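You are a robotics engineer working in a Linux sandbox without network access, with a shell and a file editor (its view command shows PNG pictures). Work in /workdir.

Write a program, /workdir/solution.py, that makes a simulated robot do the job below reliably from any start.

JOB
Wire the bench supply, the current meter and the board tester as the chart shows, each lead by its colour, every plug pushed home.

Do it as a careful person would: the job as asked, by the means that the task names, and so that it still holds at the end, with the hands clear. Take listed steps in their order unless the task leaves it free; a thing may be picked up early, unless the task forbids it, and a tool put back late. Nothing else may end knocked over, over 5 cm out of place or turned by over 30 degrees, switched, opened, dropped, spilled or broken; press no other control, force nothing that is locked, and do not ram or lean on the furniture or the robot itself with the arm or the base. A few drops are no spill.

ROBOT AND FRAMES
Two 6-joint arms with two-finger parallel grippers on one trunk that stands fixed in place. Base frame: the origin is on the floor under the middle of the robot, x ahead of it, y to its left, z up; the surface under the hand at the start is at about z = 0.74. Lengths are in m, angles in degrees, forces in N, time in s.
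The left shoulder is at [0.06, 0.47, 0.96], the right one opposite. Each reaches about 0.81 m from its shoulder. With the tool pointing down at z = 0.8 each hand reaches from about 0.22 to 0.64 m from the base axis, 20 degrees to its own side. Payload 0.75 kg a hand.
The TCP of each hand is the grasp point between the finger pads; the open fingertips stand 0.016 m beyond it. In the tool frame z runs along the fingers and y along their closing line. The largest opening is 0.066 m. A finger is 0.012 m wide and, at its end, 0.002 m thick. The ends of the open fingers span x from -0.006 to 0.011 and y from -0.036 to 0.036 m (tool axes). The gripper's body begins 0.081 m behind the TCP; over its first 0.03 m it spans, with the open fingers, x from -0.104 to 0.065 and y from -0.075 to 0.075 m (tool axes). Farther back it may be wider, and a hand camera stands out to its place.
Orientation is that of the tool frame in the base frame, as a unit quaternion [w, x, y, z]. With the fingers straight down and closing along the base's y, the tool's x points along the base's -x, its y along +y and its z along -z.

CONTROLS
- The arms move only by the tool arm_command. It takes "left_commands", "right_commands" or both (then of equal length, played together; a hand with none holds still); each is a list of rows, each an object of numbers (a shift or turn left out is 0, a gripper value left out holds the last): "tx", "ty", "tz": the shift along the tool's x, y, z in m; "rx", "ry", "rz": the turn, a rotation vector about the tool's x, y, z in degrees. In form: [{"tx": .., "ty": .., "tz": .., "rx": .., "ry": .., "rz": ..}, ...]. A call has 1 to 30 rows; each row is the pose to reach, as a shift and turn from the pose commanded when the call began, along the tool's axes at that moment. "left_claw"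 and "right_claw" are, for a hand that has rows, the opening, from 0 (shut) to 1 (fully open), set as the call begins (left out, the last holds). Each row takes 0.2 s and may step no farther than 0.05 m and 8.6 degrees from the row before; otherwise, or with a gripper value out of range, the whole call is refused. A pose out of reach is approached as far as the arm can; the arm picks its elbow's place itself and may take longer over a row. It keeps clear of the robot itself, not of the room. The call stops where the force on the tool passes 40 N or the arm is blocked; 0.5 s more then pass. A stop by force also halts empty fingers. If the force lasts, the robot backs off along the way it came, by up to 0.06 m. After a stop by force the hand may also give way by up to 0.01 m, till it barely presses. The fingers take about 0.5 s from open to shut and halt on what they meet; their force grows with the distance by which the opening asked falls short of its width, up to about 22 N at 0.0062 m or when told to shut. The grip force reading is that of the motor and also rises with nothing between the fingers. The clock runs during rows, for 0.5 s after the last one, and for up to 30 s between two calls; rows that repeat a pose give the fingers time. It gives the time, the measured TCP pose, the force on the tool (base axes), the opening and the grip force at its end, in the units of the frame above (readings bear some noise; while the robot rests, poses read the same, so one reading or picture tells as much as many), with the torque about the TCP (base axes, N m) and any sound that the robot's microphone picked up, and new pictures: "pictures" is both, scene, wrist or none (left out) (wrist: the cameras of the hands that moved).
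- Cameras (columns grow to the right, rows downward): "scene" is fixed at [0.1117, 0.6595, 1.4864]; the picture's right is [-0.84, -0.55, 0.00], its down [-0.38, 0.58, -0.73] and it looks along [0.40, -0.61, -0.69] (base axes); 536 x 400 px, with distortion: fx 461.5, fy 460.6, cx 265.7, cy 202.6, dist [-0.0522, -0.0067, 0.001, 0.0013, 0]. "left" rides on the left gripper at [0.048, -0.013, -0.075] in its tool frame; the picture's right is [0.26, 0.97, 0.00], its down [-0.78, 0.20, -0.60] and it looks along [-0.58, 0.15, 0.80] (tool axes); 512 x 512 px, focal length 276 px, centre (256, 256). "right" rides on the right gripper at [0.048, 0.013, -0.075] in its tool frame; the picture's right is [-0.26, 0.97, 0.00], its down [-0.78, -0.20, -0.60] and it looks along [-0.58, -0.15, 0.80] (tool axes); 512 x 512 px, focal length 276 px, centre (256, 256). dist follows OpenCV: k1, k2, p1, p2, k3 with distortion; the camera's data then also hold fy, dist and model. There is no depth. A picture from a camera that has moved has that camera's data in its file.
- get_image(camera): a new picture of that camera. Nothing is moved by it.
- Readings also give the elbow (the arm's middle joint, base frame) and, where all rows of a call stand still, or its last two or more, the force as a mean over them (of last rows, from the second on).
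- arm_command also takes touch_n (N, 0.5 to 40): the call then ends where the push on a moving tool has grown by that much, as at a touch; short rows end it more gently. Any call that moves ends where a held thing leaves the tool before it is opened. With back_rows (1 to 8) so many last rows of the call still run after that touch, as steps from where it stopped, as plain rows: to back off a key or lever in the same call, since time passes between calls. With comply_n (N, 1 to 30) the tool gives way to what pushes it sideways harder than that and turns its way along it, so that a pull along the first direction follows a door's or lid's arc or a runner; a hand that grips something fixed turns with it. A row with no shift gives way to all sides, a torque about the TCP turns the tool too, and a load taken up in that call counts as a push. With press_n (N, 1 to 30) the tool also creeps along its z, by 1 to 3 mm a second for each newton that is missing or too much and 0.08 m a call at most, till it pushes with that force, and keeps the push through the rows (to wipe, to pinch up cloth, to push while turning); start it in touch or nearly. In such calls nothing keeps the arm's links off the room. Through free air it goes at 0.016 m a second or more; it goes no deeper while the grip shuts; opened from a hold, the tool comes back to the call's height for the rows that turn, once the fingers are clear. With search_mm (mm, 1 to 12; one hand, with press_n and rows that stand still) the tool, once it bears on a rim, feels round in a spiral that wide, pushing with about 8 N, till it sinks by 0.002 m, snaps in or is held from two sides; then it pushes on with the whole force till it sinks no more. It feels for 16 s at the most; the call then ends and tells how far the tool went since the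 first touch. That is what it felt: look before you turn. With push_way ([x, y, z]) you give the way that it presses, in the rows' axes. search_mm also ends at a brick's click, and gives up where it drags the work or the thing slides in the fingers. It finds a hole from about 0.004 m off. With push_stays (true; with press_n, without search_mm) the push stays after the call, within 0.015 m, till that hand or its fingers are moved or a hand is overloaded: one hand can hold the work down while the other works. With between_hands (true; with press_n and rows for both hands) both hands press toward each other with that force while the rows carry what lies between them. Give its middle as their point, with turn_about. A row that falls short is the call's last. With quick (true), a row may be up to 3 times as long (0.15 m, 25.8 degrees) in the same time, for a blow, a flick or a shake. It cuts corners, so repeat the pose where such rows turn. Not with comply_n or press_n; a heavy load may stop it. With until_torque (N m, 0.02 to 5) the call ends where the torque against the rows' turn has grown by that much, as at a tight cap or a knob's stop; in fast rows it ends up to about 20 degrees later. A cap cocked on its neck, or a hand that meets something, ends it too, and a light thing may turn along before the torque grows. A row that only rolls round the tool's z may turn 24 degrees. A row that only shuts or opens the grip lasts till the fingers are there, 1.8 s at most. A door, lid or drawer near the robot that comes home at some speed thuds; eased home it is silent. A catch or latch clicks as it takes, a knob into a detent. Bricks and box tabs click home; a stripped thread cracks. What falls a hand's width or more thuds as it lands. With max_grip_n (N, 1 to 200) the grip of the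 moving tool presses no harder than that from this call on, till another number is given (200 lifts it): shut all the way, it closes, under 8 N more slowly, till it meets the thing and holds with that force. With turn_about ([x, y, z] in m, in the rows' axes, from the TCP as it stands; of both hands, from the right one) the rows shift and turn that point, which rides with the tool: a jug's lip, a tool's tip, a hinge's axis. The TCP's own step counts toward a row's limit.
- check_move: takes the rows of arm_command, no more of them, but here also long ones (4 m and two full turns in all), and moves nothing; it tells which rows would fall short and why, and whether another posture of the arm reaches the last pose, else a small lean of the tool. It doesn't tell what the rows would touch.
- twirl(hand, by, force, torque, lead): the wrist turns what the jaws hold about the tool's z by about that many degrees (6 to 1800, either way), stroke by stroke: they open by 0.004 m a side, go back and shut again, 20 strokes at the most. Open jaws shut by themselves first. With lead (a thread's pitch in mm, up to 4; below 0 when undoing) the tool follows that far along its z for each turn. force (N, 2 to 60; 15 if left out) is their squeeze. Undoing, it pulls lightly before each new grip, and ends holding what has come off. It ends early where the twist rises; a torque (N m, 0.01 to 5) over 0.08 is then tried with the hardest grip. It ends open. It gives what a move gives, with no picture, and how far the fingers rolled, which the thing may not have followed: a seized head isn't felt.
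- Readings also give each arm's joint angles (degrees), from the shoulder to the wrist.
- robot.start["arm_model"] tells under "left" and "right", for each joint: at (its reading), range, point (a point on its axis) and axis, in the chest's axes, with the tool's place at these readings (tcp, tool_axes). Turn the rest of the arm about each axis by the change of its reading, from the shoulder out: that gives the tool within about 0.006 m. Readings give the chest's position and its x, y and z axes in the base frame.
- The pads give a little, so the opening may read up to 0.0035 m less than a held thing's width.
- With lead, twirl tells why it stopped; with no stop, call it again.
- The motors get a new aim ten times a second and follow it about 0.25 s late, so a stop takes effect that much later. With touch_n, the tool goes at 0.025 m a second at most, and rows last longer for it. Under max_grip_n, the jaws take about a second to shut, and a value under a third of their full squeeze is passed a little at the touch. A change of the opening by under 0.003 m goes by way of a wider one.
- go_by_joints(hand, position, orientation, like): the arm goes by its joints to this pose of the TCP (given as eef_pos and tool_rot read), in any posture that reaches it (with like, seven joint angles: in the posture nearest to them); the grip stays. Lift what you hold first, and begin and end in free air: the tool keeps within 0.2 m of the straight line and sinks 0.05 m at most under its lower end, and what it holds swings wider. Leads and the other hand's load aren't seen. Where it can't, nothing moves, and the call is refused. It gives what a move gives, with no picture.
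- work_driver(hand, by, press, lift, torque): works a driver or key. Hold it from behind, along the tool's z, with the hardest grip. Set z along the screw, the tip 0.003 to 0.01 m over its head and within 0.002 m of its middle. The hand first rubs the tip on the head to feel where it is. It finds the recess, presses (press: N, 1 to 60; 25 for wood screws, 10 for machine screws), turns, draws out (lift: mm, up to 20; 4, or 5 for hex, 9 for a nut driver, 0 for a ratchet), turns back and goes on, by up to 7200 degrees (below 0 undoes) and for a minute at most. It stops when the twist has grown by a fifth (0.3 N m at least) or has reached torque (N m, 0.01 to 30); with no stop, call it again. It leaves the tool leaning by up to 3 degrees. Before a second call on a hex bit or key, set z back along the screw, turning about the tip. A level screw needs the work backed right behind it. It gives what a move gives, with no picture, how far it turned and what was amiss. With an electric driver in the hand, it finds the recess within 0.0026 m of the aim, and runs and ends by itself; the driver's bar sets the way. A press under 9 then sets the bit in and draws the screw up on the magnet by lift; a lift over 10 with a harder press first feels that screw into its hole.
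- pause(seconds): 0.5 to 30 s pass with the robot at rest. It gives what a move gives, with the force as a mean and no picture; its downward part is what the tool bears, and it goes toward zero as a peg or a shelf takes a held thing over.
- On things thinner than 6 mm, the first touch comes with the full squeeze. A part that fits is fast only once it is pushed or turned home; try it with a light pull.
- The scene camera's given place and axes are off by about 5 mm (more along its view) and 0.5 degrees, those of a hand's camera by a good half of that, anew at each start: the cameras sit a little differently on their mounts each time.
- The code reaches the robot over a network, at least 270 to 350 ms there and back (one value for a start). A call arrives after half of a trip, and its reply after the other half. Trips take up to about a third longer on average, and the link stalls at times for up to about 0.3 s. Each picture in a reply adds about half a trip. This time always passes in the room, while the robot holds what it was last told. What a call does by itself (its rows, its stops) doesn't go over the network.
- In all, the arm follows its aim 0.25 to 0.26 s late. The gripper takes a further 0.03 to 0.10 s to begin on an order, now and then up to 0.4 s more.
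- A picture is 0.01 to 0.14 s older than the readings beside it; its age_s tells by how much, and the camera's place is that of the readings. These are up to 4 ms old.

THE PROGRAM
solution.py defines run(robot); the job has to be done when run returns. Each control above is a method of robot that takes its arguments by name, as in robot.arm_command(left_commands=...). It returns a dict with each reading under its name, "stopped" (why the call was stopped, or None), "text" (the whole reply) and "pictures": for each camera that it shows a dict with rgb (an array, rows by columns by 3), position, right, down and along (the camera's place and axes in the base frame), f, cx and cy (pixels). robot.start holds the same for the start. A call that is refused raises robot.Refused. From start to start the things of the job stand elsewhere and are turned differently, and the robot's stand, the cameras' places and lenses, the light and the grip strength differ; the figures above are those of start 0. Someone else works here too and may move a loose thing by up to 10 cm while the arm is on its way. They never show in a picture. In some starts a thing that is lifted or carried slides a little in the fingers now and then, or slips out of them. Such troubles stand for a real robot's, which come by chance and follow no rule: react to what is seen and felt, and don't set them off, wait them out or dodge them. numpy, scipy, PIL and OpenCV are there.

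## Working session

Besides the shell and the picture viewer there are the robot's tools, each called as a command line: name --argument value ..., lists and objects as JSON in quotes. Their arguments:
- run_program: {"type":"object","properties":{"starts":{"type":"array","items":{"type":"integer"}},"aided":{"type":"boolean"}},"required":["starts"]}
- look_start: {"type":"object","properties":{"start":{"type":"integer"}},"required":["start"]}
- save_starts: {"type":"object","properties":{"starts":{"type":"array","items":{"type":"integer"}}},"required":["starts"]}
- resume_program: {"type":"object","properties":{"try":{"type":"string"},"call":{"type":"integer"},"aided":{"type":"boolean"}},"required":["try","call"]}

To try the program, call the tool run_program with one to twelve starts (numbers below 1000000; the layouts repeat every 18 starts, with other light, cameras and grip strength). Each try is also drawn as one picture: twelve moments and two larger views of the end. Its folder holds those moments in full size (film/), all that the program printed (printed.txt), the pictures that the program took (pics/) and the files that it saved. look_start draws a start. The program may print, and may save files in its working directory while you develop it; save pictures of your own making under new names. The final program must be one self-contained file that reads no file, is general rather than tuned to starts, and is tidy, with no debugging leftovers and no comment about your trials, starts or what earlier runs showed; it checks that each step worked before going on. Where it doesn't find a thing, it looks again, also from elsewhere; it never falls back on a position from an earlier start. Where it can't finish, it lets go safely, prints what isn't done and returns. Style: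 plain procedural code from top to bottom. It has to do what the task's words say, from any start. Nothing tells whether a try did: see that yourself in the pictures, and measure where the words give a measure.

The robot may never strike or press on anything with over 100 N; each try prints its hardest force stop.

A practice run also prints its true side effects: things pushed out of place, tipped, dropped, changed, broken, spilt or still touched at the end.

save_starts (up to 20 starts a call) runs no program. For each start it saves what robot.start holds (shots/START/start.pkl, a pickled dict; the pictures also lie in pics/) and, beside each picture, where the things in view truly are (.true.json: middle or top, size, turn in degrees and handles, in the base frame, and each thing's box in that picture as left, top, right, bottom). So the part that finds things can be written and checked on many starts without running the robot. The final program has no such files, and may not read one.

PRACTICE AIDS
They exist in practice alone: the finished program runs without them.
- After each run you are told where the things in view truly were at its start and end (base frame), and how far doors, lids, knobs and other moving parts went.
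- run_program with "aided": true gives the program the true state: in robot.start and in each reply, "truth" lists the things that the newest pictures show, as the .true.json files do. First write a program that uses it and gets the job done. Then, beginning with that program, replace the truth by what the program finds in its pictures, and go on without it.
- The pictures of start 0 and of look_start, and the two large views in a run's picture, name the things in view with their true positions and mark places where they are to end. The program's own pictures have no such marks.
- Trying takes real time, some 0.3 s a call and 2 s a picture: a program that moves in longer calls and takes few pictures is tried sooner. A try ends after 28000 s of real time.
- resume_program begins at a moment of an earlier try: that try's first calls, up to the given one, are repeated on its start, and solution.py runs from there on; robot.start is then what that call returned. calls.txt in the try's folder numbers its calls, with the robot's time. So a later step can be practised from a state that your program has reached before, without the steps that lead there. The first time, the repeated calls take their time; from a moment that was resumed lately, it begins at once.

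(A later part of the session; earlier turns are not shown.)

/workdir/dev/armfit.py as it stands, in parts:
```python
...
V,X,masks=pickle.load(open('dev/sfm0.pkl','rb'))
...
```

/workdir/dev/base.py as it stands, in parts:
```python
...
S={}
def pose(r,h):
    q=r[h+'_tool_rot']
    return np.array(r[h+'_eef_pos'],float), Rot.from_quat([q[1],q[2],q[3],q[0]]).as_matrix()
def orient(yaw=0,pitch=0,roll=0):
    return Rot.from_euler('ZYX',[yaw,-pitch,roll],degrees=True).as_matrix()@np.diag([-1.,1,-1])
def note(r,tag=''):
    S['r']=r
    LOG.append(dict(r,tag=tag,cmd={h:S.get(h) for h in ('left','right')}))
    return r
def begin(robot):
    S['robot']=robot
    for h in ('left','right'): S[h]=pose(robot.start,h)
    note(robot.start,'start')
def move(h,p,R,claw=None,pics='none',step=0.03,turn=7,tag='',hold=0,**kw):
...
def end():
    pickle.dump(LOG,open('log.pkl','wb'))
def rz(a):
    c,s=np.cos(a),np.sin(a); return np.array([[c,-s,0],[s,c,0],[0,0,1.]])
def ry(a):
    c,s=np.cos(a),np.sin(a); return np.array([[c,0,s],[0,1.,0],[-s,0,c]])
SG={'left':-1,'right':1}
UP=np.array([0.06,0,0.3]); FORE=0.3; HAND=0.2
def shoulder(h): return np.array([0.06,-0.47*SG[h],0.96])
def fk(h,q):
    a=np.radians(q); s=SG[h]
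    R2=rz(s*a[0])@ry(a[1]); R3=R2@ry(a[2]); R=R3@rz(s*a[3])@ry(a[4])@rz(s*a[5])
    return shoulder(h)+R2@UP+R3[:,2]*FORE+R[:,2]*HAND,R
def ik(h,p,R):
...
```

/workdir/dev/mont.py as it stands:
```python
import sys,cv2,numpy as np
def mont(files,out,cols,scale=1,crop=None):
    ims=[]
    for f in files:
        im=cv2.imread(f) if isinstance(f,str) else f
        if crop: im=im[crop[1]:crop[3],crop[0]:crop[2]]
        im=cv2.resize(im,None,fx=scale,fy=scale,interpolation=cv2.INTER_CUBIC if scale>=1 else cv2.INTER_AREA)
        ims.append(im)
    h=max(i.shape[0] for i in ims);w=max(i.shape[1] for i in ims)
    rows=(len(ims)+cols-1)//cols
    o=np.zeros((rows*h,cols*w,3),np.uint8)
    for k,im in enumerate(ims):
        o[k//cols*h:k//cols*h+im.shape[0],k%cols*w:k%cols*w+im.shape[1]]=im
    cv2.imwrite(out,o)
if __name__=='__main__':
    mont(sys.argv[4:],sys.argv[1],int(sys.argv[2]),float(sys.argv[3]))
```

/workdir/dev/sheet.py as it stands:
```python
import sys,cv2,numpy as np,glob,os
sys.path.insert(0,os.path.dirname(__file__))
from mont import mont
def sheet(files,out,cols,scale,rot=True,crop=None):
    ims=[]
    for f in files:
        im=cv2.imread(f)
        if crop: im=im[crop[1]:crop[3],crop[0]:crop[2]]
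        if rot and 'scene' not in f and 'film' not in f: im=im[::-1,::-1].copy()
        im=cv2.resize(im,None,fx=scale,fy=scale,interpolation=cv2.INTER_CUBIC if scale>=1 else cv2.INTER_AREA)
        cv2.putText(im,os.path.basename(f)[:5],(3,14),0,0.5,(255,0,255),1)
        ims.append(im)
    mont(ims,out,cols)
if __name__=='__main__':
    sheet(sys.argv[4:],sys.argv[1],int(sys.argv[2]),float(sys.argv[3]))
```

View /workdir/v/a.png

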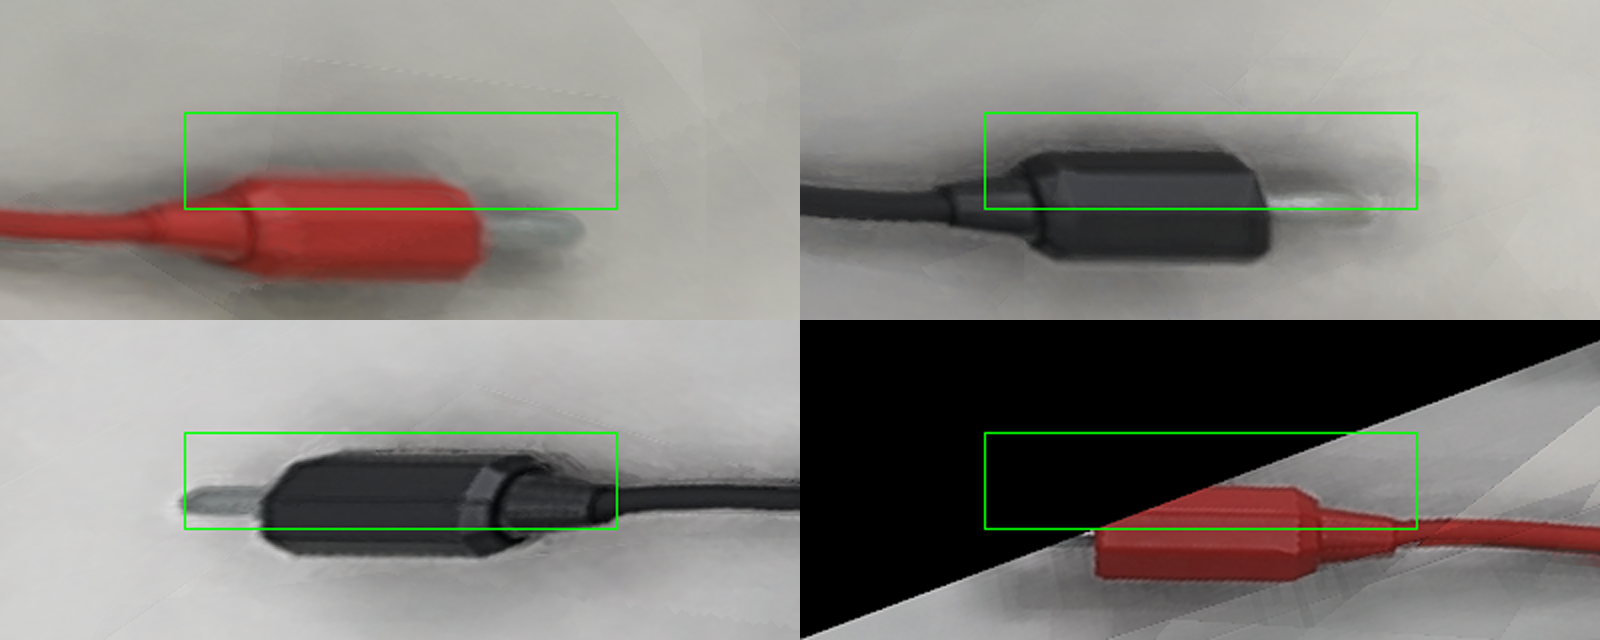

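```bash
cd /workdir; cat > dev/t2.py <<'E'
exec(open('dev/armfit.py').read().split("def res(")[0])
x=pickle.load(open('dev/armfit0.pkl','rb'))
G=Rot.from_rotvec(np.radians(x[:3])).as_matrix()
T=lambda p:(p-[.45,0,.8])@G.T*(1+x[6]/100)+[.45,0,.8]+x[3:6]/1000
A=np.array([[.435,.317,.746],[.456,.092,.746],[.42,-.25,.746],[.361,-.019,.746]])
B=A+np.array([[8.5,-4.5,4.5],[6,-5,4.5],[3.5,-1,4.5],[6.5,-2.5,4.5]])/1000
M=lambda a,p:(p-[.45,0,.746])@rz(a[0]).T*(1+a[1])+[.45,0,.746]+a[2:]
s=least_squares(lambda a:(M(a,B)-A).ravel(),np.zeros(5));print(s.x*1000,s.fun*1000)
for v in V: v['tt']=M(s.x,T(v['tt']));v['Rt']=rz(s.x[0])@G@v['Rt']
for v in V[26:38]: print(v['mt']*1000,v['q'],v['r']['right_ft_force'])
def res(a,h,mode,show=False):
    out=[]
    for i,v in enumerate(V):
        if v['h']!=h: continue
        q=v['q']+a[:6]
        if mode>=1:q=q+a[12:18]*v['g']
        p,R=fk(h,q)
        if mode>=2:p=p+a[18:21]/1000
        t=p+R@(np.array([.048,.013*SG[h],-.075])+a[6:9]/1000);Rc=R@Rot.from_rotvec(np.radians(a[9:12])).as_matrix()@v['mR']
        e=np.r_[Rot.from_matrix(v['Rt']@Rc.T).as_rotvec(degrees=True),(v['tt']-t)*1000]
        if show and i%3==0: print(i,h,v['n'],e)
        out.append(e/[.1,.1,.1,.4,.4,.4]*min(1,np.sqrt(v['n']/120)))
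    pr=np.r_[[3]*6+[2]*3+[.3]*3+[1]*6+[10]*6]
    return np.r_[np.ravel(out),a/pr]
for h in SG:
  for mode in range(3):
    s=least_squares(res,np.zeros(24),args=(h,mode),loss='soft_l1')
    print(h,'mode',mode,s.cost);print(s.x.reshape(4,6))
pickle.dump((V,masks),open('dev/sfm0t.pkl','wb'))
E
python3 dev/t2.py | tail -n +3
```

```text
[ 8.88  6.53 -5.67  3.28 -4.53] [-0.01  0.75 -0.   -0.37 -1.05 -0.   -0.1   0.41 -0.    0.48 -0.1  -0.  ]
[ 49.24  13.21 -75.09] [ 51.74  31.91  91.98 -27.51  54.98  77.11] [-5.3, -6.9, 1.4]
[ 48.53  13.71 -74.73] [ 41.27  29.64  92.32 -17.09  44.7   35.28] [0.0, 0.8, -5.2]
[ 48.28  13.89 -74.4 ] [ 34.4   25.71 101.35   9.52  40.17  -7.89] [6.7, 5.5, -4.9]
[ 48.78  13.41 -74.73] [ 51.49  35.68  88.57 -37.69  53.93  85.4 ] [-5.9, -7.7, 1.6]
[ 49.36  13.21 -74.69] [ 48.7   38.2   79.13 -13.51  59.17  81.22] [-5.8, -7.5, 1.2]
[ 48.94  13.09 -75.23] [ 55.78  39.4   79.5  -41.45  63.66 105.33] [-3.6, -7.4, 1.7]
[ 49.36  13.3  -74.9 ] [ 45.16  41.8   69.95 -11.4   63.36  82.31] [-9.4, -7.4, 1.4]
[ 49.14  13.27 -74.9 ] [ 47.66  39.86  76.31 -24.12  65.47  83.3 ] [9.0, 9.0, -4.2]
[ 49.29  13.4  -74.82] [ 47.67  46.75  61.09 -11.89  75.25  82.75] [-10.0, -9.7, 0.0]
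[ 49.59  13.12 -74.73] [ 46.37  43.04  70.87 -18.54  69.72  81.17] [8.2, 8.5, -3.1]
[ 49.01  13.37 -74.78] [42.29 32.23 88.4  -6.06 52.98 60.42] [9.2, 9.0, -3.6]
[ 48.81  13.52 -75.01] [ 46.14  33.63  91.22 -34.6   46.59  75.17] [1.2, 1.1, 3.2]
left mode 0 99.7811156167912
[[ 0.67 -0.81  1.08  0.06 -2.31 -1.44]
 [ 4.6   1.06 -0.29 -0.03 -0.31 -0.01]
 [ 0.    0.    0.    0.    0.    0.  ]
 [ 0.    0.    0.    0.    0.    0.  ]]
left mode 1 91.46314198106859
[[ 0.7  -1.07  1.89 -0.01 -2.22 -1.46]
 [ 4.13  1.06 -0.07  0.01 -0.47 -0.01]
 [-0.    0.03 -0.26  0.92  0.46 -0.19]
 [ 0.    0.    0.    0.    0.    0.  ]]
left mode 2 30.509112942894156
[[ 0.06  0.12  0.17 -0.03 -1.93 -2.07]
 [ 2.54 -0.38 -2.34  0.1  -0.06  0.02]
 [ 0.   -0.01 -0.19  0.25 -0.04 -0.09]
 [-8.76  1.18 -2.1   0.    0.    0.  ]]
right mode 0 83.86633487639179
[[-0.03 -0.11 -0.07  0.31  0.5  -0.01]
 [ 5.51 -6.33 -1.1   0.25 -0.28  0.05]
 [ 0.    0.    0.    0.    0.    0.  ]
 [ 0.    0.    0.    0.    0.    0.  ]]
right mode 1 74.99733807946654
[[-0.01 -0.75  0.42  0.44  0.32 -0.07]
 [ 4.85 -6.42 -0.22  0.36 -0.47  0.04]
 [ 0.    0.06 -0.1   0.35  1.46 -0.2 ]
 [ 0.    0.    0.    0.    0.    0.  ]]
right mode 2 66.21993695111725
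[[-0.19 -1.26  0.36  0.39  0.59 -0.29]
 [ 3.9  -5.67 -2.98  0.33 -0.21  0.04]
 [-0.    0.09 -0.12 -0.04  0.94 -0.03]
 [-1.87  0.21 -5.98  0.    0.    0.  ]]
```

```bash
cd /workdir; cat > dev/exp1.py <<'E'
OFF=np.array([0.06,0.12-0.07,0.17-0.57,-0.03,-1.93,-2.07]); BASE=np.array([-8.76,1.18,-2.1])/1000
def toread(p,R): return fk('left',ik('left',np.array(p)-BASE,R)-OFF)
def true(r):
    p,R=fk('left',ik('left',*pose(r,'left'))+OFF); return p+BASE,R
def mv(p,R,tag,**kw):
    r=move('left',*toread(p,R),tag=tag,**kw)
    print('    true err',((true(r)[0]-p)*1000).round(1),r['left_wrist_torque'],r['left_gripper_force'],[l for l in r['text'].split('\n') if not l.startswith(('left_','right_','chest','time','left joints','pictures'))])
    return r
def tr(r,name):
    print('    ',[(t['centre'],t['yaw'],t['tilt']) for t in r.get('truth',[]) if t['name']==name])
E
cat dev/base.py dev/exp1.py > solution.py; cat >> solution.py <<'E'
def run(robot):
    begin(robot)
    np.set_printoptions(suppress=True)
    move('right',[0.3,-0.4,1.0],orient(),tag='park')
    print(robot.check_move(left_commands=[{'tx':-0.05},{'tx':-0.5}]))
    yaw=78; d=rz(np.radians(yaw))[:,0]; R=orient(yaw,30)
    c=np.array([.435,.317,.746])-d*0.002
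    g=c-R@[0.0,0,0.0125]
    mv(g+[0,0,.06],R,'high',claw=0.45)
    mv(g+[0,0,.03],R,'hover',pics='wrist',hold=1)
    mv(g+[0,0,.008],R,'low',pics='wrist',hold=1)
    r=mv(g+[0,0,-.012],R,'touch',pics='both',touch_n=4,step=0.002)
    r=robot.arm_command(left_commands=[{}]*3); print(r['left_eef_pos'],r['left_ft_force'])
    S['left']=pose(r,'left')
    r=move('left',*S['left'],claw=0,hold=4,pics='both',tag='close');tr(r,'red patch plug')
    r=mv(g+[0,0,.04],R,'lift',pics='both');tr(r,'red patch plug')
    R=orient(0,30); sock=np.array([.490,.2553,.7811])
    tip=lambda t:t-[0.029,0,0]-R@[0,0,0.0125]
    r=mv(tip(sock+[-.04,0,.03]),R,'pre',pics='both');tr(r,'red patch plug')
    r=mv(tip(sock+[-.02,0,.02]),R,'pre',pics='both');tr(r,'red patch plug')
    r=mv(tip(sock+[-.012,0,.01]),R,'pre',pics='both');tr(r,'red patch plug')
    r=mv(tip(sock+[-.006,0,0]),R,'pre',pics='both');tr(r,'red patch plug')
    end()
E
```

```text
(no output)
```

run_program --starts '[0]' --aided true

```text
start 0: the program ran to its end; ended at 26 s after 13 calls; force stops 0; side effects: wr red lead a is still touched; picture: runs/005_start0/film.png
truly, at the start (base frame, m): yellow patch lead middle [0.312, 0.059, 0.742]; yellow patch plug middle [0.327, 0.293, 0.746], turned -4.0 degrees; yellow patch plug middle [0.297, -0.174, 0.746], turned -4.0 degrees; blue patch lead middle [0.269, 0.053, 0.743]; blue patch plug middle [0.289, 0.221, 0.746], turned -7.0 degrees; blue patch plug middle [0.25, -0.115, 0.746], turned -7.0 degrees; white patch lead middle [0.344, -0.078, 0.742]; white patch plug middle [0.344, 0.091, 0.744], turned 0.0 degrees; white patch plug middle [0.344, -0.246, 0.744], turned 0.0 degrees; red patch lead middle [0.398, 0.149, 0.743]; red patch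 plug middle [0.435, 0.317, 0.746], turned -12.0 degrees; red patch plug middle [0.361, -0.019, 0.746], turned -12.0 degrees; black patch lead middle [0.438, -0.079, 0.743]; black patch plug middle [0.456, 0.092, 0.746], turned -6.0 degrees; black patch plug middle [0.42, -0.25, 0.746], turned -6.0 degrees; black spacer middle [0.253, -0.353, 0.757], turned -90.0 degrees
truly, at the end (base frame, m): yellow patch lead middle [0.312, 0.059, 0.742]; yellow patch plug middle [0.327, 0.293, 0.746], turned -4.0 degrees; yellow patch plug middle [0.297, -0.174, 0.746], turned -4.0 degrees; blue patch lead middle [0.269, 0.053, 0.743]; blue patch plug middle [0.289, 0.221, 0.746], turned -7.0 degrees; white patch lead middle [0.344, -0.078, 0.742]; white patch plug middle [0.344, 0.091, 0.744], turned 0.0 degrees; white patch plug middle [0.344, -0.246, 0.744], turned 0.0 degrees; red patch lead middle [0.369, 0.149, 0.753]; red patch plug middle [0.457, 0.256, 0.782], turned -89.0 degrees; black patch lead middle [0.438, -0.079, 0.743]; black patch plug middle [0.42, -0.25, 0.746], turned -6.0 degrees; scrap tray middle [0.385, 0.45, 0.749], turned -90.0 degrees; reel spindle middle [0.275, -0.395, 0.776], turned -90.0 degrees; black spacer middle [0.299, -0.353, 0.757], turned -90.0 degrees; brass thumb nut middle [0.303, -0.439, 0.754], turned -90.0 degrees
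 0.3141 0.8202] err [-3.  -0.7  1.1] [-0.51  0.57 -0.09] F [-7.1, 5.4, 2.3] gap 0.0301 None
    true err [-2.9 -0.7  1.2] [0.1, 0.14, 0.13] 0.1 []
hover left t 8.1 cmd [0.436  0.3143 0.7904] err [-0.8 -2.   2.2] [-0.71  0.09  0.38] F [-2.9, 0.8, 3.8] gap 0.0301 None
    true err [-0.8 -2.   2.3] [0.14, 0.15, 0.14] 0.1 []
low left t 9.5 cmd [0.4361 0.3145 0.7685] err [-1.1 -1.7  2. ] [-0.5   0.23  0.27] F [-3.6, 1.6, 3.3] gap 0.0301 None
    true err [-1.1 -1.6  2. ] [0.15, 0.14, 0.17] 0.0 []
touch left t 12.0 cmd [0.4362 0.3146 0.7486] err [-1.4 -1.5 12.5] [-0.35  0.23  0.36] F [-2.2, 0.8, 0.5] gap 0.0296 stopped in row 7 (left hand): the force on the tool changed by as much as was asked; the commanded pose now lies on the row's line, as far along as the tool got
    true err [-1.3 -1.4 12.6] [-0.15, -0.18, -0.11] 0.1 ["stopped in row 7 (left hand): the force on the tool changed by as much as was asked; the commanded pose now lies on the row's line, as far along as the tool got"]
[0.4349, 0.313, 0.7612] [-2.7, 2.6, 0.3]
close left t 15.8 cmd [0.4349 0.313  0.7612] err [ 0.2 -0.1  0.1] [-0.08 -0.07 -0.02] F [-0.2, 1.5, -0.1] gap 0.011 None
     [([0.434, 0.317, 0.747], -10.0, 92), ([0.361, -0.019, 0.746], -12.0, 90)]
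lift left t 17.3 cmd [0.4359 0.3143 0.8003] err [-0.6  0.  -7.3] [0.45 0.51 0.01] F [5.2, -4.2, -6.1] gap 0.011 None
    true err [-0.7  0.  -7.4] [-0.15, -0.17, -0.13] 21.5 []
     [([0.434, 0.319, 0.779], -11.0, 92), ([0.362, -0.017, 0.746], -12.0, 90)]
pre left t 20.9 cmd [0.4209 0.2629 0.8222] err [ 0.8 -1.  -3.5] [0.21 0.22 0.3 ] F [6.8, -6.2, -3.7] gap 0.011 None
    true err [ 0.8 -1.  -3.6] [0.12, 0.06, 0.18] 22.2 []
     [([0.426, 0.255, 0.807], -88.0, 92), ([0.359, -0.017, 0.746], -1.0, 90)]
pre left t 22.2 cmd [0.4406 0.2628 0.8121] err [-2.5  0.9  2.6] [ 0.24 -0.07 -0.18] F [-6.4, 4.2, 2.7] gap 0.011 None
    true err [-2.6  0.9  2.5] [0.23, 0.0, 0.07] 22.2 []
     [([0.443, 0.256, 0.803], -89.0, 92), ([0.358, -0.017, 0.746], -1.0, 90)]
pre left t 23.7 cmd [0.4487 0.2628 0.8022] err [-2.7  1.1  1.6] [ 0.27  0.08 -0.29] F [-5.7, 4.2, 3.7] gap 0.011 None
    true err [-2.7  1.1  1.6] [0.16, 0.05, 0.16] 22.4 []
     [([0.45, 0.257, 0.792], -89.0, 92), ([0.358, -0.017, 0.746], -1.0, 90)]
pre left t 25.0 cmd [0.4549 0.2628 0.7924] err [-2.9  0.8  2. ] [ 0.26  0.14 -0.29] F [-6.4, 4.8, 3.7] gap 0.011 None
    true err [-2.9  0.8  2. ] [0.18, 0.03, 0.17] 22.3 []
     [([0.456, 0.256, 0.783], -89.0, 92), ([0.359, -0.017, 0.746], -1.0, 90)]
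```

```bash
cd /workdir; d=$(ls -d runs/*|tail -1); head -c 1500 $d/printed.txt; cat $d/calls.txt; python3 dev/sheet.py v/a.png 3 1 $(ls $d/pics/*left.png | tail -n 9)
```

```text
park right t 2.9 cmd [ 0.3 -0.4  1. ] err [ 1.   1.6 -0.3] [ 0.46  0.34 -0.11] F [6.7, 1.9, 1.3] gap 0.0662 None
{'stopped': None, 'text': 'left hand would fall short: row 2 (row 2: joint 5 at its end (1 is at the shoulder); short by 0.337 m and 0.0 degrees; no clear posture reaches the last pose from here)', 'left hand would fall short': 'row 2 (row 2: joint 5 at its end (1 is at the shoulder); short by 0.337 m and 0.0 degrees; no clear posture reaches the last pose from here)', 'truth': [{'name': 'yellow patch lead', 'centre': [0.312, 0.059, 0.742], 'corners': [[0.326, 0.268, 0.746], [0.326, 0.268, 0.746], [0.298, -0.149, 0.746], [0.298, -0.149, 0.746]], 'top_z': 0.746}, {'name': 'yellow patch plug', 'centre': [0.327, 0.293, 0.746], 'size': [0.012, 0.012, 0.054], 'yaw': -4.0, 'tilt': 90, 'foot_top_z': [0.74, 0.752]}, {'name': 'yellow patch plug', 'centre': [0.297, -0.174, 0.746], 'size': [0.012, 0.012, 0.054], 'yaw': -4.0, 'tilt': 90, 'foot_top_z': [0.74, 0.752]}, {'name': 'blue patch lead', 'centre': [0.269, 0.053, 0.743], 'corners': [[0.286, 0.199, 0.746], [0.286, 0.199, 0.746], [0.253, -0.093, 0.746], [0.253, -0.093, 0.746]], 'top_z': 0.746}, {'name': 'blue patch plug', 'centre': [0.289, 0.221, 0.746], 'size': [0.012, 0.012, 0.048], 'yaw': -7.0, 'tilt': 90, 'foot_top_z': [0.74, 0.752]}, {'name': 'blue patch plug', 'centre': [0.25, -0.115, 0.746], 'size': [0.012, 0.012, 0.048], 'yaw': -7.0, 'tilt': 90, 'foot_top_z': [0.74, 0.752]}, {'name': 'white patch lead', 'centre': [1 2.9 s arm_command
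2 3.3 s check_move
3 6.8 s arm_command
4 8.1 s arm_command
5 9.5 s arm_command
6 12.0 s arm_command
7 13.7 s arm_command
8 15.8 s arm_command
9 17.3 s arm_command
10 20.9 s arm_command
11 22.2 s arm_command
12 23.7 s arm_command
13 25.0 s arm_command
```

View /workdir/v/a.png

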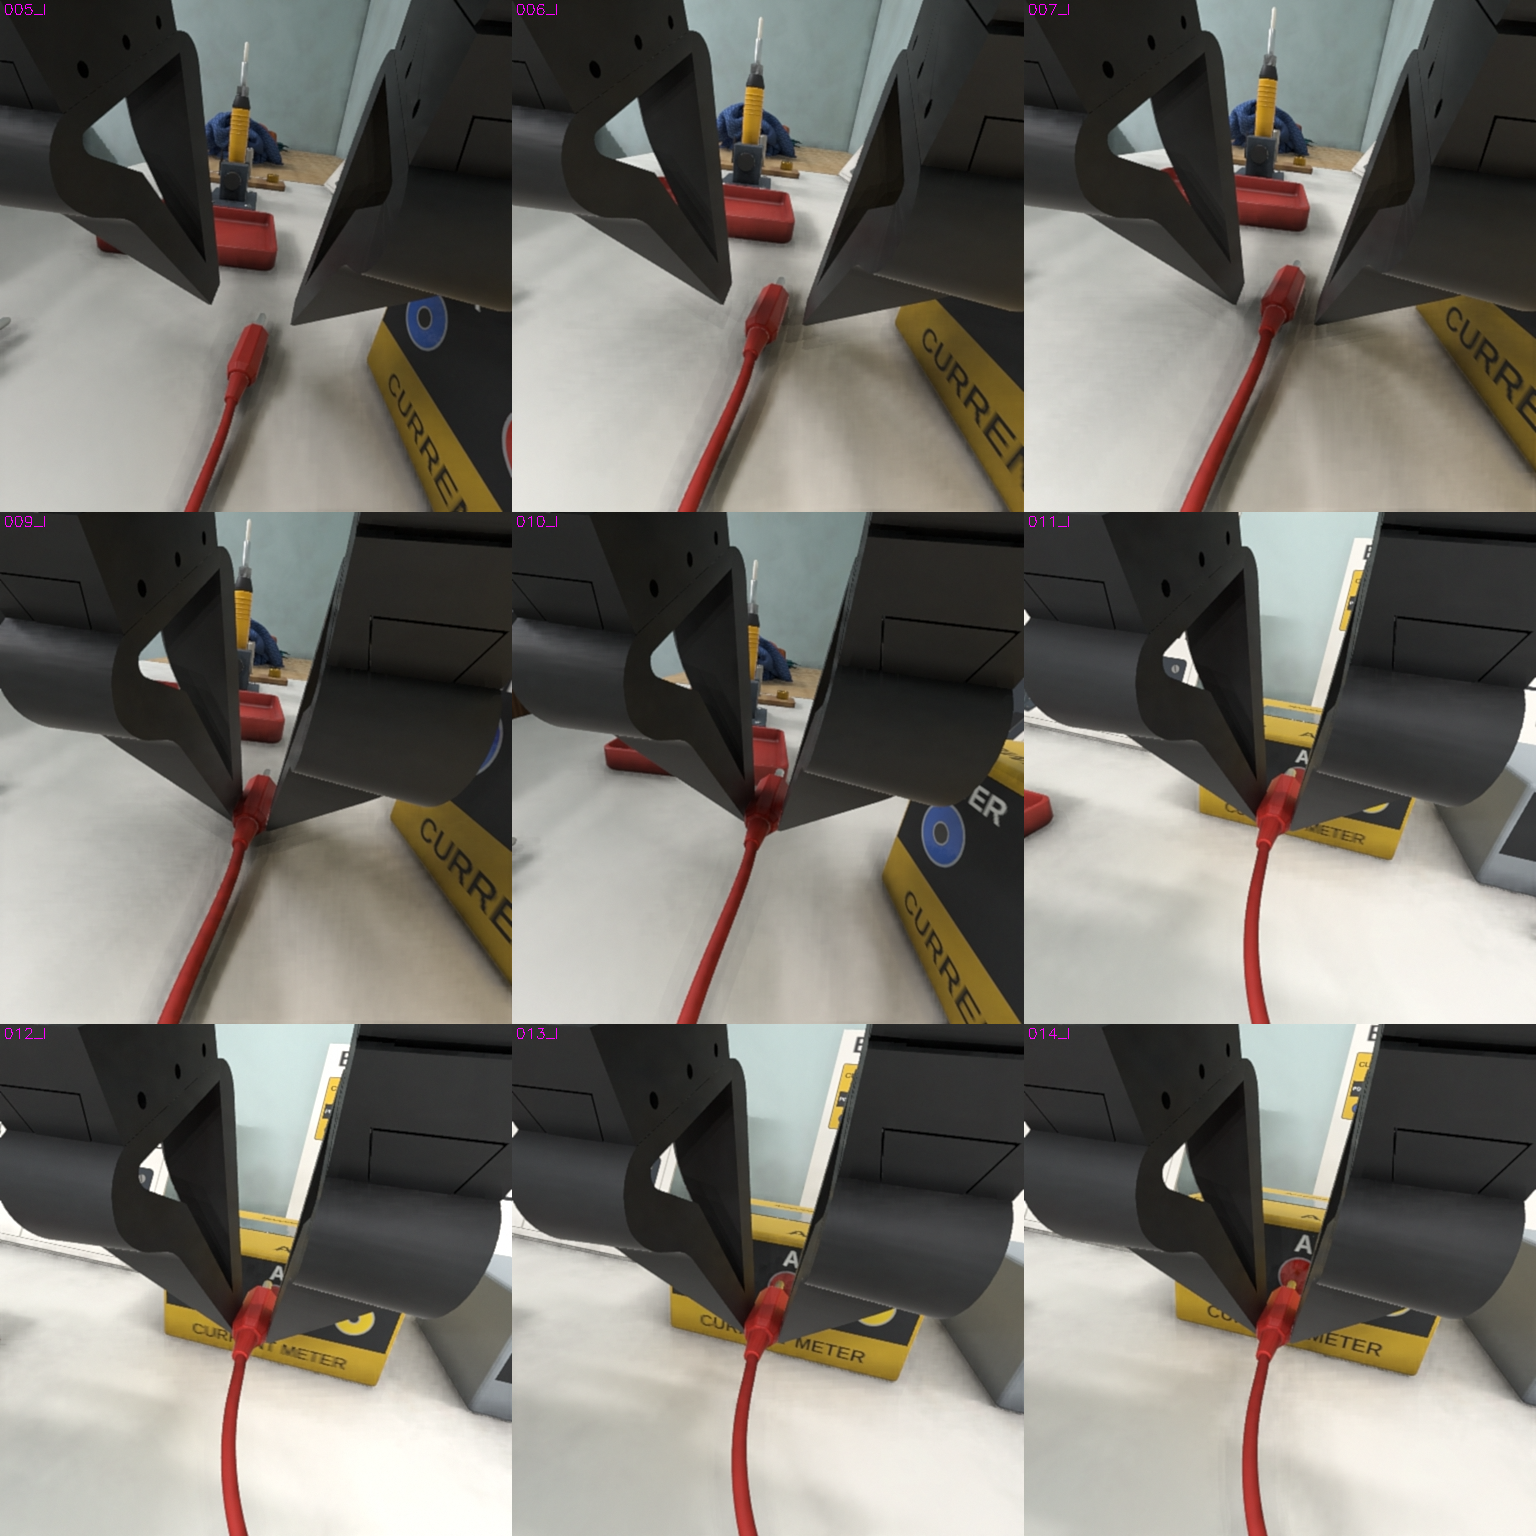

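```bash
cd /workdir; cat dev/base.py dev/exp1.py > solution.py; cat >> solution.py <<'E'
def show(r):
    print(r['time_s'],true(r)[0].round(4),r['left_ft_force'],r['left_finger_gap'],r['stopped'],[l for l in r['text'].split('\n') if not l.startswith(('left_','right_','chest','time','left joints','pictures'))]);tr(r,'red patch plug')
def run(robot):
    begin(robot)
    np.set_printoptions(suppress=True)
    R=orient(0,30); sock=np.array([.490,.2553,.7811])
    tip=lambda t:t-[0.029,0,0]-R@[0,0,0.0125]
    S['left']=toread(tip(sock+[-.006,0,0]),R)
    for x in (0,0.003,0.006,0.009,0.012,0.015,0.018,0.021,0.024):
        r=mv(tip(sock+[x,-0.0008,-0.0015]),R,'in%g'%x,pics='wrist');tr(r,'red patch plug')
        if r['stopped']: break
    r=robot.arm_command(left_commands=[{}]*3,left_claw=0.35,pictures='both');show(r)
    r=robot.arm_command(left_commands=[{'tz':-0.03},{'tz':-0.06}],pictures='both');show(r)
    r=robot.arm_command(left_commands=[{}]*3,left_claw=1,pictures='both');show(r)
    end()
E
```

```text
(no output)
```

resume_program --try "runs/005_start0" --call 13 --aided true

```text
start 0: the program ran to its end; ended at 42 s after 12 calls; force stops 0; side effects: none; picture: runs/006_start0/film.png
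truly, at the start (base frame, m): yellow patch lead middle [0.312, 0.059, 0.742]; yellow patch plug middle [0.327, 0.293, 0.746], turned -4.0 degrees; yellow patch plug middle [0.297, -0.174, 0.746], turned -4.0 degrees; blue patch lead middle [0.269, 0.053, 0.743]; blue patch plug middle [0.289, 0.221, 0.746], turned -7.0 degrees; blue patch plug middle [0.25, -0.115, 0.746], turned -7.0 degrees; white patch lead middle [0.344, -0.078, 0.742]; white patch plug middle [0.344, 0.091, 0.744], turned 0.0 degrees; white patch plug middle [0.344, -0.246, 0.744], turned 0.0 degrees; red patch lead middle [0.398, 0.149, 0.743]; red patch plug middle [0.435, 0.317, 0.746], turned -12.0 degrees; red patch plug middle [0.361, -0.019, 0.746], turned -12.0 degrees; black patch lead middle [0.438, -0.079, 0.743]; black patch plug middle [0.456, 0.092, 0.746], turned -6.0 degrees; black patch plug middle [0.42, -0.25, 0.746], turned -6.0 degrees; black spacer middle [0.253, -0.353, 0.757], turned -90.0 degrees
truly, at the end (base frame, m): yellow patch lead middle [0.312, 0.059, 0.742]; yellow patch plug middle [0.327, 0.293, 0.746], turned -4.0 degrees; yellow patch plug middle [0.297, -0.174, 0.746], turned -4.0 degrees; blue patch lead middle [0.269, 0.053, 0.743]; blue patch plug middle [0.289, 0.221, 0.746], turned -7.0 degrees; white patch lead middle [0.344, -0.078, 0.742]; white patch plug middle [0.344, 0.091, 0.744], turned 0.0 degrees; white patch plug middle [0.344, -0.246, 0.744], turned 0.0 degrees; red patch lead middle [0.374, 0.15, 0.749]; red patch plug middle [0.466, 0.255, 0.78], turned -89.0 degrees; black patch lead middle [0.438, -0.079, 0.743]; black patch plug middle [0.456, 0.092, 0.746], turned -6.0 degrees; black patch plug middle [0.42, -0.25, 0.746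], turned -6.0 degrees; reel spindle middle [0.275, -0.395, 0.776], turned -90.0 degrees; scrap tray middle [0.385, 0.45, 0.749], turned -90.0 degrees; black spacer middle [0.299, -0.353, 0.757], turned -90.0 degrees
3 left t 27.5 cmd [0.4636 0.262  0.7907] err [-4.2 -0.5  1.7] [ 0.2  -0.31  0.04] F [-11.3, 6.7, 5.2] gap 0.0109 None
    true err [-4.4 -0.5  1.6] [-0.07, -0.09, -0.06] 22.0 []
     [([0.464, 0.254, 0.781], -89.0, 93), ([0.363, -0.016, 0.746], 0.0, 90)]
in0.006 left t 28.7 cmd [0.4666 0.262  0.7907] err [-7.1 -0.8 -0.2] [ 0.25  0.25 -0.17] F [-13.3, 6.9, 5.0] gap 0.0109 None
    true err [-7.2 -0.8 -0.3] [0.02, -0.05, 0.06] 22.1 []
     [([0.464, 0.254, 0.78], -89.0, 96), ([0.363, -0.016, 0.746], 0.0, 90)]
in0.009 left t 29.9 cmd [0.4695 0.2619 0.7906] err [-8.9 -1.  -2. ] [ 0.33  0.47 -0.03] F [-16.9, 8.0, 5.6] gap 0.0109 None
    true err [-9.  -1.1 -2.1] [-0.04, -0.11, -0.05] 21.8 []
     [([0.465, 0.254, 0.778], -89.0, 99), ([0.363, -0.016, 0.746], 0.0, 90)]
in0.012 left t 31.1 cmd [0.4724 0.2619 0.7905] err [-8.7 -0.5 -2.6] [ 0.36  0.55 -0.14] F [-14.7, 7.6, 4.8] gap 0.0109 None
    true err [-8.8 -0.6 -2.8] [-0.11, -0.05, -0.02] 22.0 []
     [([0.468, 0.254, 0.778], -89.0, 103), ([0.363, -0.016, 0.746], 0.0, 90)]
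in0.015 left t 32.3 cmd [0.4753 0.2619 0.7905] err [-10.4  -0.4  -2.8] [0.3  0.76 0.09] F [-18.5, 9.1, 6.2] gap 0.0109 None
    true err [-10.5  -0.4  -2.9] [-0.13, -0.16, -0.05] 22.4 []
     [([0.469, 0.254, 0.778], -89.0, 103), ([0.363, -0.016, 0.746], 0.0, 90)]
in0.018 left t 33.6 cmd [0.4782 0.2618 0.7904] err [-12.6  -0.9  -4.5] [0.42 0.85 0.12] F [-20.7, 10.2, 6.5] gap 0.0109 None
    true err [-12.7  -1.   -4.7] [-0.18, -0.06, -0.02] 22.4 []
     [([0.469, 0.254, 0.777], -89.0, 106), ([0.363, -0.016, 0.746], 0.0, 90)]
in0.021 left t 34.8 cmd [0.4811 0.2618 0.7904] err [-14.4  -0.9  -6.1] [0.42 1.18 0.13] F [-22.4, 9.8, 5.4] gap 0.0113 None
    true err [-14.5  -1.   -6.3] [-0.18, -0.06, -0.05] 22.2 []
     [([0.47, 0.254, 0.776], -90.0, 110), ([0.363, -0.016, 0.746], 0.0, 90)]
in0.024 left t 36.0 cmd [0.484  0.2618 0.7903] err [-16.4  -1.2  -7.9] [0.64 1.37 0.19] F [-23.4, 9.7, 4.6] gap 0.0111 None
    true err [-16.6  -1.3  -8.2] [-0.2, 0.0, -0.04] 22.2 []
     [([0.47, 0.254, 0.775], -89.0, 113), ([0.363, -0.016, 0.746], 0.0, 90)]
37.8 [0.477  0.2556 0.7899] [-5.3, 3.7, 0.9] 0.0231 None []
     [([0.466, 0.255, 0.78], -89.0, 99), ([0.363, -0.016, 0.746], 1.0, 90)]
39.4 [0.452  0.251  0.8389] [6.4, -6.0, -4.6] 0.0231 None []
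     [([0.466, 0.255, 0.78], -89.0, 99), ([0.363, -0.016, 0.746], 1.0, 90)]
41.8 [0.4522 0.2518 0.8389] [0.7, -0.6, 0.1] 0.066 None []
     [([0.466, 0.255, 0.78], -89.0, 99), ([0.363, -0.016, 0.746], 1.0, 90)]
```

```bash
cd /workdir; d=$(ls -d runs/*|tail -1); cut -c1-260 $d/printed.txt | head -24; python3 - <<'E'
import sys,glob; sys.path.insert(0,'dev')
from sheet import sheet
d=sorted(glob.glob('runs/*'))[-1]
sheet(sorted(glob.glob(d+'/pics/*left.png'))[-12:],'v/a.png',6,1.5,crop=(170,130,350,330))
E
```

```text
in0 left t 26.2 cmd [0.4607 0.262  0.7908] err [-2.  -0.1  2.5] [ 0.28 -0.38 -0.29] F [-5.9, 4.1, 3.0] gap 0.0109 None
    true err [-2.2 -0.1  2.4] [0.15, 0.0, 0.01] 22.3 []
     [([0.463, 0.255, 0.781], -89.0, 92), ([0.363, -0.016, 0.746], 0.0, 90)]
in0.003 left t 27.5 cmd [0.4636 0.262  0.7907] err [-4.2 -0.5  1.7] [ 0.2  -0.31  0.04] F [-11.3, 6.7, 5.2] gap 0.0109 None
    true err [-4.4 -0.5  1.6] [-0.07, -0.09, -0.06] 22.0 []
     [([0.464, 0.254, 0.781], -89.0, 93), ([0.363, -0.016, 0.746], 0.0, 90)]
in0.006 left t 28.7 cmd [0.4666 0.262  0.7907] err [-7.1 -0.8 -0.2] [ 0.25  0.25 -0.17] F [-13.3, 6.9, 5.0] gap 0.0109 None
    true err [-7.2 -0.8 -0.3] [0.02, -0.05, 0.06] 22.1 []
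     [([0.464, 0.254, 0.78], -89.0, 96), ([0.363, -0.016, 0.746], 0.0, 90)]
in0.009 left t 29.9 cmd [0.4695 0.2619 0.7906] err [-8.9 -1.  -2. ] [ 0.33  0.47 -0.03] F [-16.9, 8.0, 5.6] gap 0.0109 None
    true err [-9.  -1.1 -2.1] [-0.04, -0.11, -0.05] 21.8 []
     [([0.465, 0.254, 0.778], -89.0, 99), ([0.363, -0.016, 0.746], 0.0, 90)]
in0.012 left t 31.1 cmd [0.4724 0.2619 0.7905] err [-8.7 -0.5 -2.6] [ 0.36  0.55 -0.14] F [-14.7, 7.6, 4.8] gap 0.0109 None
    true err [-8.8 -0.6 -2.8] [-0.11, -0.05, -0.02] 22.0 []
     [([0.468, 0.254, 0.778], -89.0, 103), ([0.363, -0.016, 0.746], 0.0, 90)]
in0.015 left t 32.3 cmd [0.4753 0.2619 0.7905] err [-10.4  -0.4  -2.8] [0.3  0.76 0.09] F [-18.5, 9.1, 6.2] gap 0.0109 None
    true err [-10.5  -0.4  -2.9] [-0.13, -0.16, -0.05] 22.4 []
     [([0.469, 0.254, 0.778], -89.0, 103), ([0.363, -0.016, 0.746], 0.0, 90)]
in0.018 left t 33.6 cmd [0.4782 0.2618 0.7904] err [-12.6  -0.9  -4.5] [0.42 0.85 0.12] F [-20.7, 10.2, 6.5] gap 0.0109 None
    true err [-12.7  -1.   -4.7] [-0.18, -0.06, -0.02] 22.4 []
     [([0.469, 0.254, 0.777], -89.0, 106), ([0.363, -0.016, 0.746], 0.0, 90)]
in0.021 left t 34.8 cmd [0.4811 0.2618 0.7904] err [-14.4  -0.9  -6.1] [0.42 1.18 0.13] F [-22.4, 9.8, 5.4] gap 0.0113 None
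    true err [-14.5  -1.   -6.3] [-0.18, -0.06, -0.05] 22.2 []
     [([0.47, 0.254, 0.776], -90.0, 110), ([0.363, -0.016, 0.746], 0.0, 90)]
```

View /workdir/v/a.png

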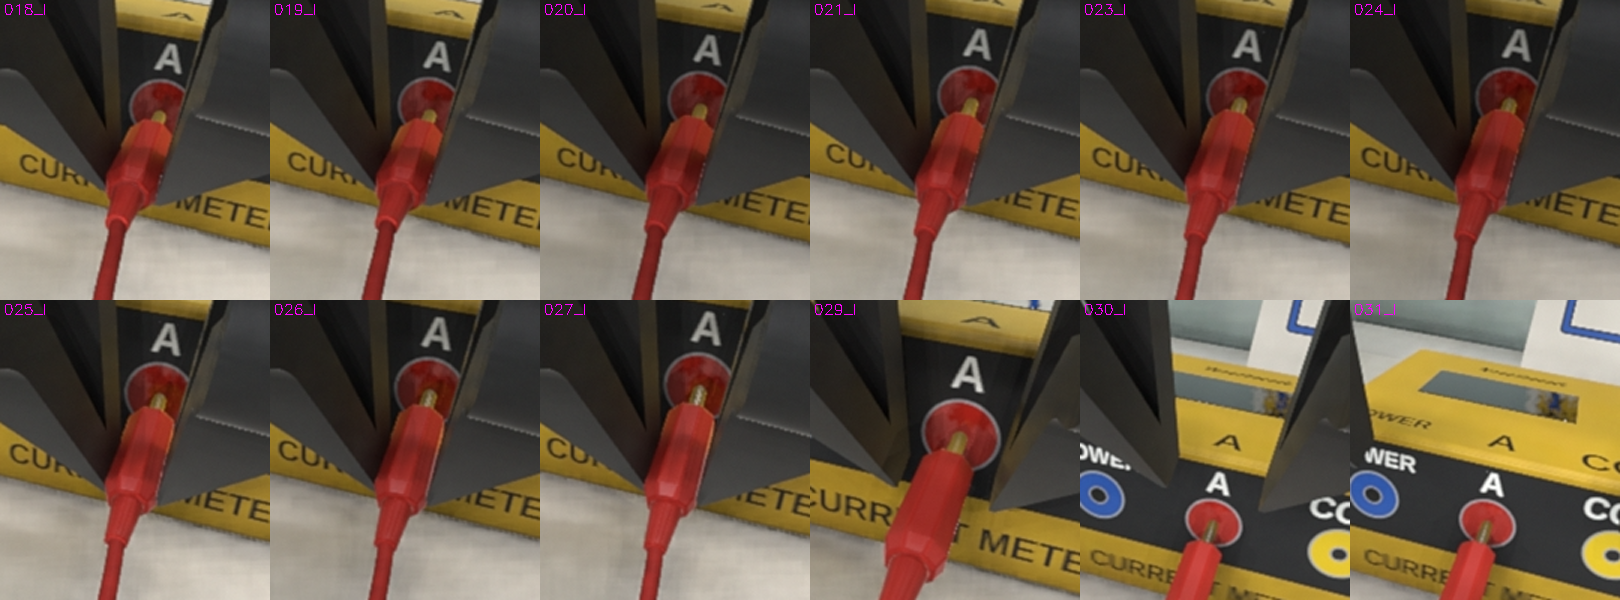

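```bash
cd /workdir; cat >> dev/base.py <<'E'
def chain(h,q):
    a=np.radians(q); s=SG[h]
    R1=rz(s*a[0]);R2=R1@ry(a[1]); R3=R2@ry(a[2]); R4=R3@rz(s*a[3]);R=R4@ry(a[4])@rz(s*a[5])
    p0=shoulder(h);e=p0+R2@UP;w=e+R3[:,2]*FORE;t=w+R[:,2]*HAND
    return np.array([p0,p0,e,w,w,t]),np.array([s*R1[:,2],R1[:,1],R1[:,1],s*R3[:,2],R4[:,1],s*R[:,2]]),R
def jac(h,q):
    P,A,R=chain(h,q)
    return np.c_[np.cross(A,P[5]-P),A].T
def grav(h,q):
    P,A,R=chain(h,q)
    ms=[(1,0.8,P[1]+(P[2]-P[1])*0.7),(2,0.75,(P[2]+P[3])/2),(5,0.8,P[3]+R[:,2]*0.09-R[:,0]*0.01)]
    return np.array([sum(A[j]@np.cross(c-P[j],[0,0,-9.81*m]) for k,m,c in ms if k>=j) for j in range(6)])
E
cat > dev/plot.py <<'E'
import cv2,numpy as np
def scatter(sets,w=400,h=300,title=''):
    im=np.full((h,w,3),255,np.uint8)
    X=np.concatenate([s[0] for s in sets]);Y=np.concatenate([s[1] for s in sets])
    x0,x1,y0,y1=X.min(),X.max()+1e-9,Y.min(),Y.max()+1e-9
    f=lambda x,y:(int(10+(x-x0)/(x1-x0)*(w-20)),int(h-15-(y-y0)/(y1-y0)*(h-35)))
    cv2.line(im,f(x0,0),f(x1,0),(200,200,200));cv2.line(im,f(0,y0),f(0,y1),(200,200,200))
    for s,c in zip(sets,[(255,0,0),(0,0,255),(0,160,0),(200,0,200),(0,150,200),(0,0,0)]):
        for x,y in zip(*s): cv2.circle(im,f(x,y),2,c,-1)
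    cv2.putText(im,f'{title} x {x0:.2f}..{x1:.2f} y {y0:.2f}..{y1:.2f}',(3,12),0,.42,(0,0,0))
    return im
E
cat > dev/t3.py <<'E'
import sys; sys.path.insert(0,'dev')
from base import *
from plot import *
from mont import mont
np.set_printoptions(suppress=True,precision=2,linewidth=200)
D={h:[] for h in SG}
for run in ('004_start0','006_start0'):
    L=pickle.load(open(f'runs/{run}/log.pkl','rb'))
    for a,r in zip(L,L[1:]):
        for h in SG:
            if np.allclose(a['cmd'][h][0],r['cmd'][h][0]): continue
            q=ik(h,*pose(r,h));dq=ik(h,*r['cmd'][h])-q
            tau=jac(h,q).T@np.r_[r[h+'_ft_force'],r[h+'_wrist_torque']]
            D[h].append([dq,tau,grav(h,q),q-ik(h,*pose(a,h)),[run=='004_start0']*6])
D={h:np.array(D[h]) for h in D}
ims=[scatter([(D[h][:,0,j],D[h][:,1,j]) for h in SG],270,260,'dq/tau %d'%j) for j in range(6)]
for j in range(6):
    ims.append(scatter([(D[h][m,2 if j in(1,2) else 3,j],D[h][m,0,j]) for h in SG for m in ((D[h][:,3,j]>0)&(D[h][:,4,j]>0),(D[h][:,3,j]<0)&(D[h][:,4,j]>0))],270,260,'g/dq'))
    print(j,[np.polyfit(D[h][:,0,j],D[h][:,1,j],1)*[57.3,1] for h in SG])
mont(ims,'v/a.png',6)
E
python3 dev/t3.py
```

```text
0 [array([-26.92,  -0.12]), array([-19.34,  -0.14])]
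1 [array([-1.87,  0.64]), array([4.75, 0.75])]
2 [array([-230.88,    1.01]), array([-133.93,    1.43])]
3 [array([22.83,  0.27]), array([2.57, 0.06])]
4 [array([4.69, 0.55]), array([2.8 , 0.27])]
5 [array([-0.48,  0.01]), array([0.9, 0. ])]
```

View /workdir/v/a.png

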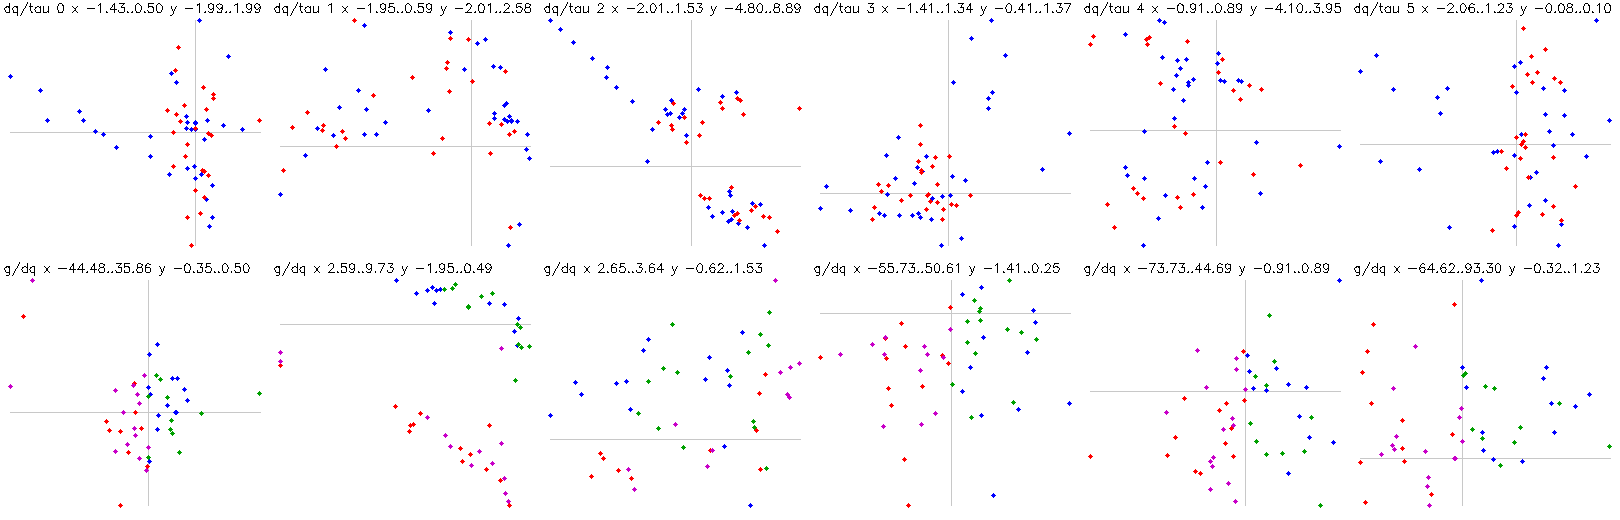

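```bash
cd /workdir; cat dev/base.py dev/exp1.py > solution.py; cat >> solution.py <<'E'
def run(robot):
    begin(robot)
    np.set_printoptions(suppress=True,precision=2,linewidth=200)
    move('right',[0.3,-0.4,1.0],orient(),tag='park')
    h='left'
    R=orient(0,30)
    move(h,[0.40,0.1,0.83],R,claw=0,hold=2)
    q0=ik(h,*S[h])
    for j in range(6):
        for d in (0.3,0.6,0.9,1.2,1.5,1.8,2.1,2.1,1.8,1.5,1.2,0.9,0.6,0.3,0,-0.3,-0.6,-0.9,-1.2,-1.2,0):
            q=q0.copy();q[j]+=d
            move(h,*fk(h,q),tag='j%d'%j)
    for k in range(3): note(robot.pause(seconds=2),'pause')
    end()
    print('\n'*3)
E
```

```text
(no output)
```

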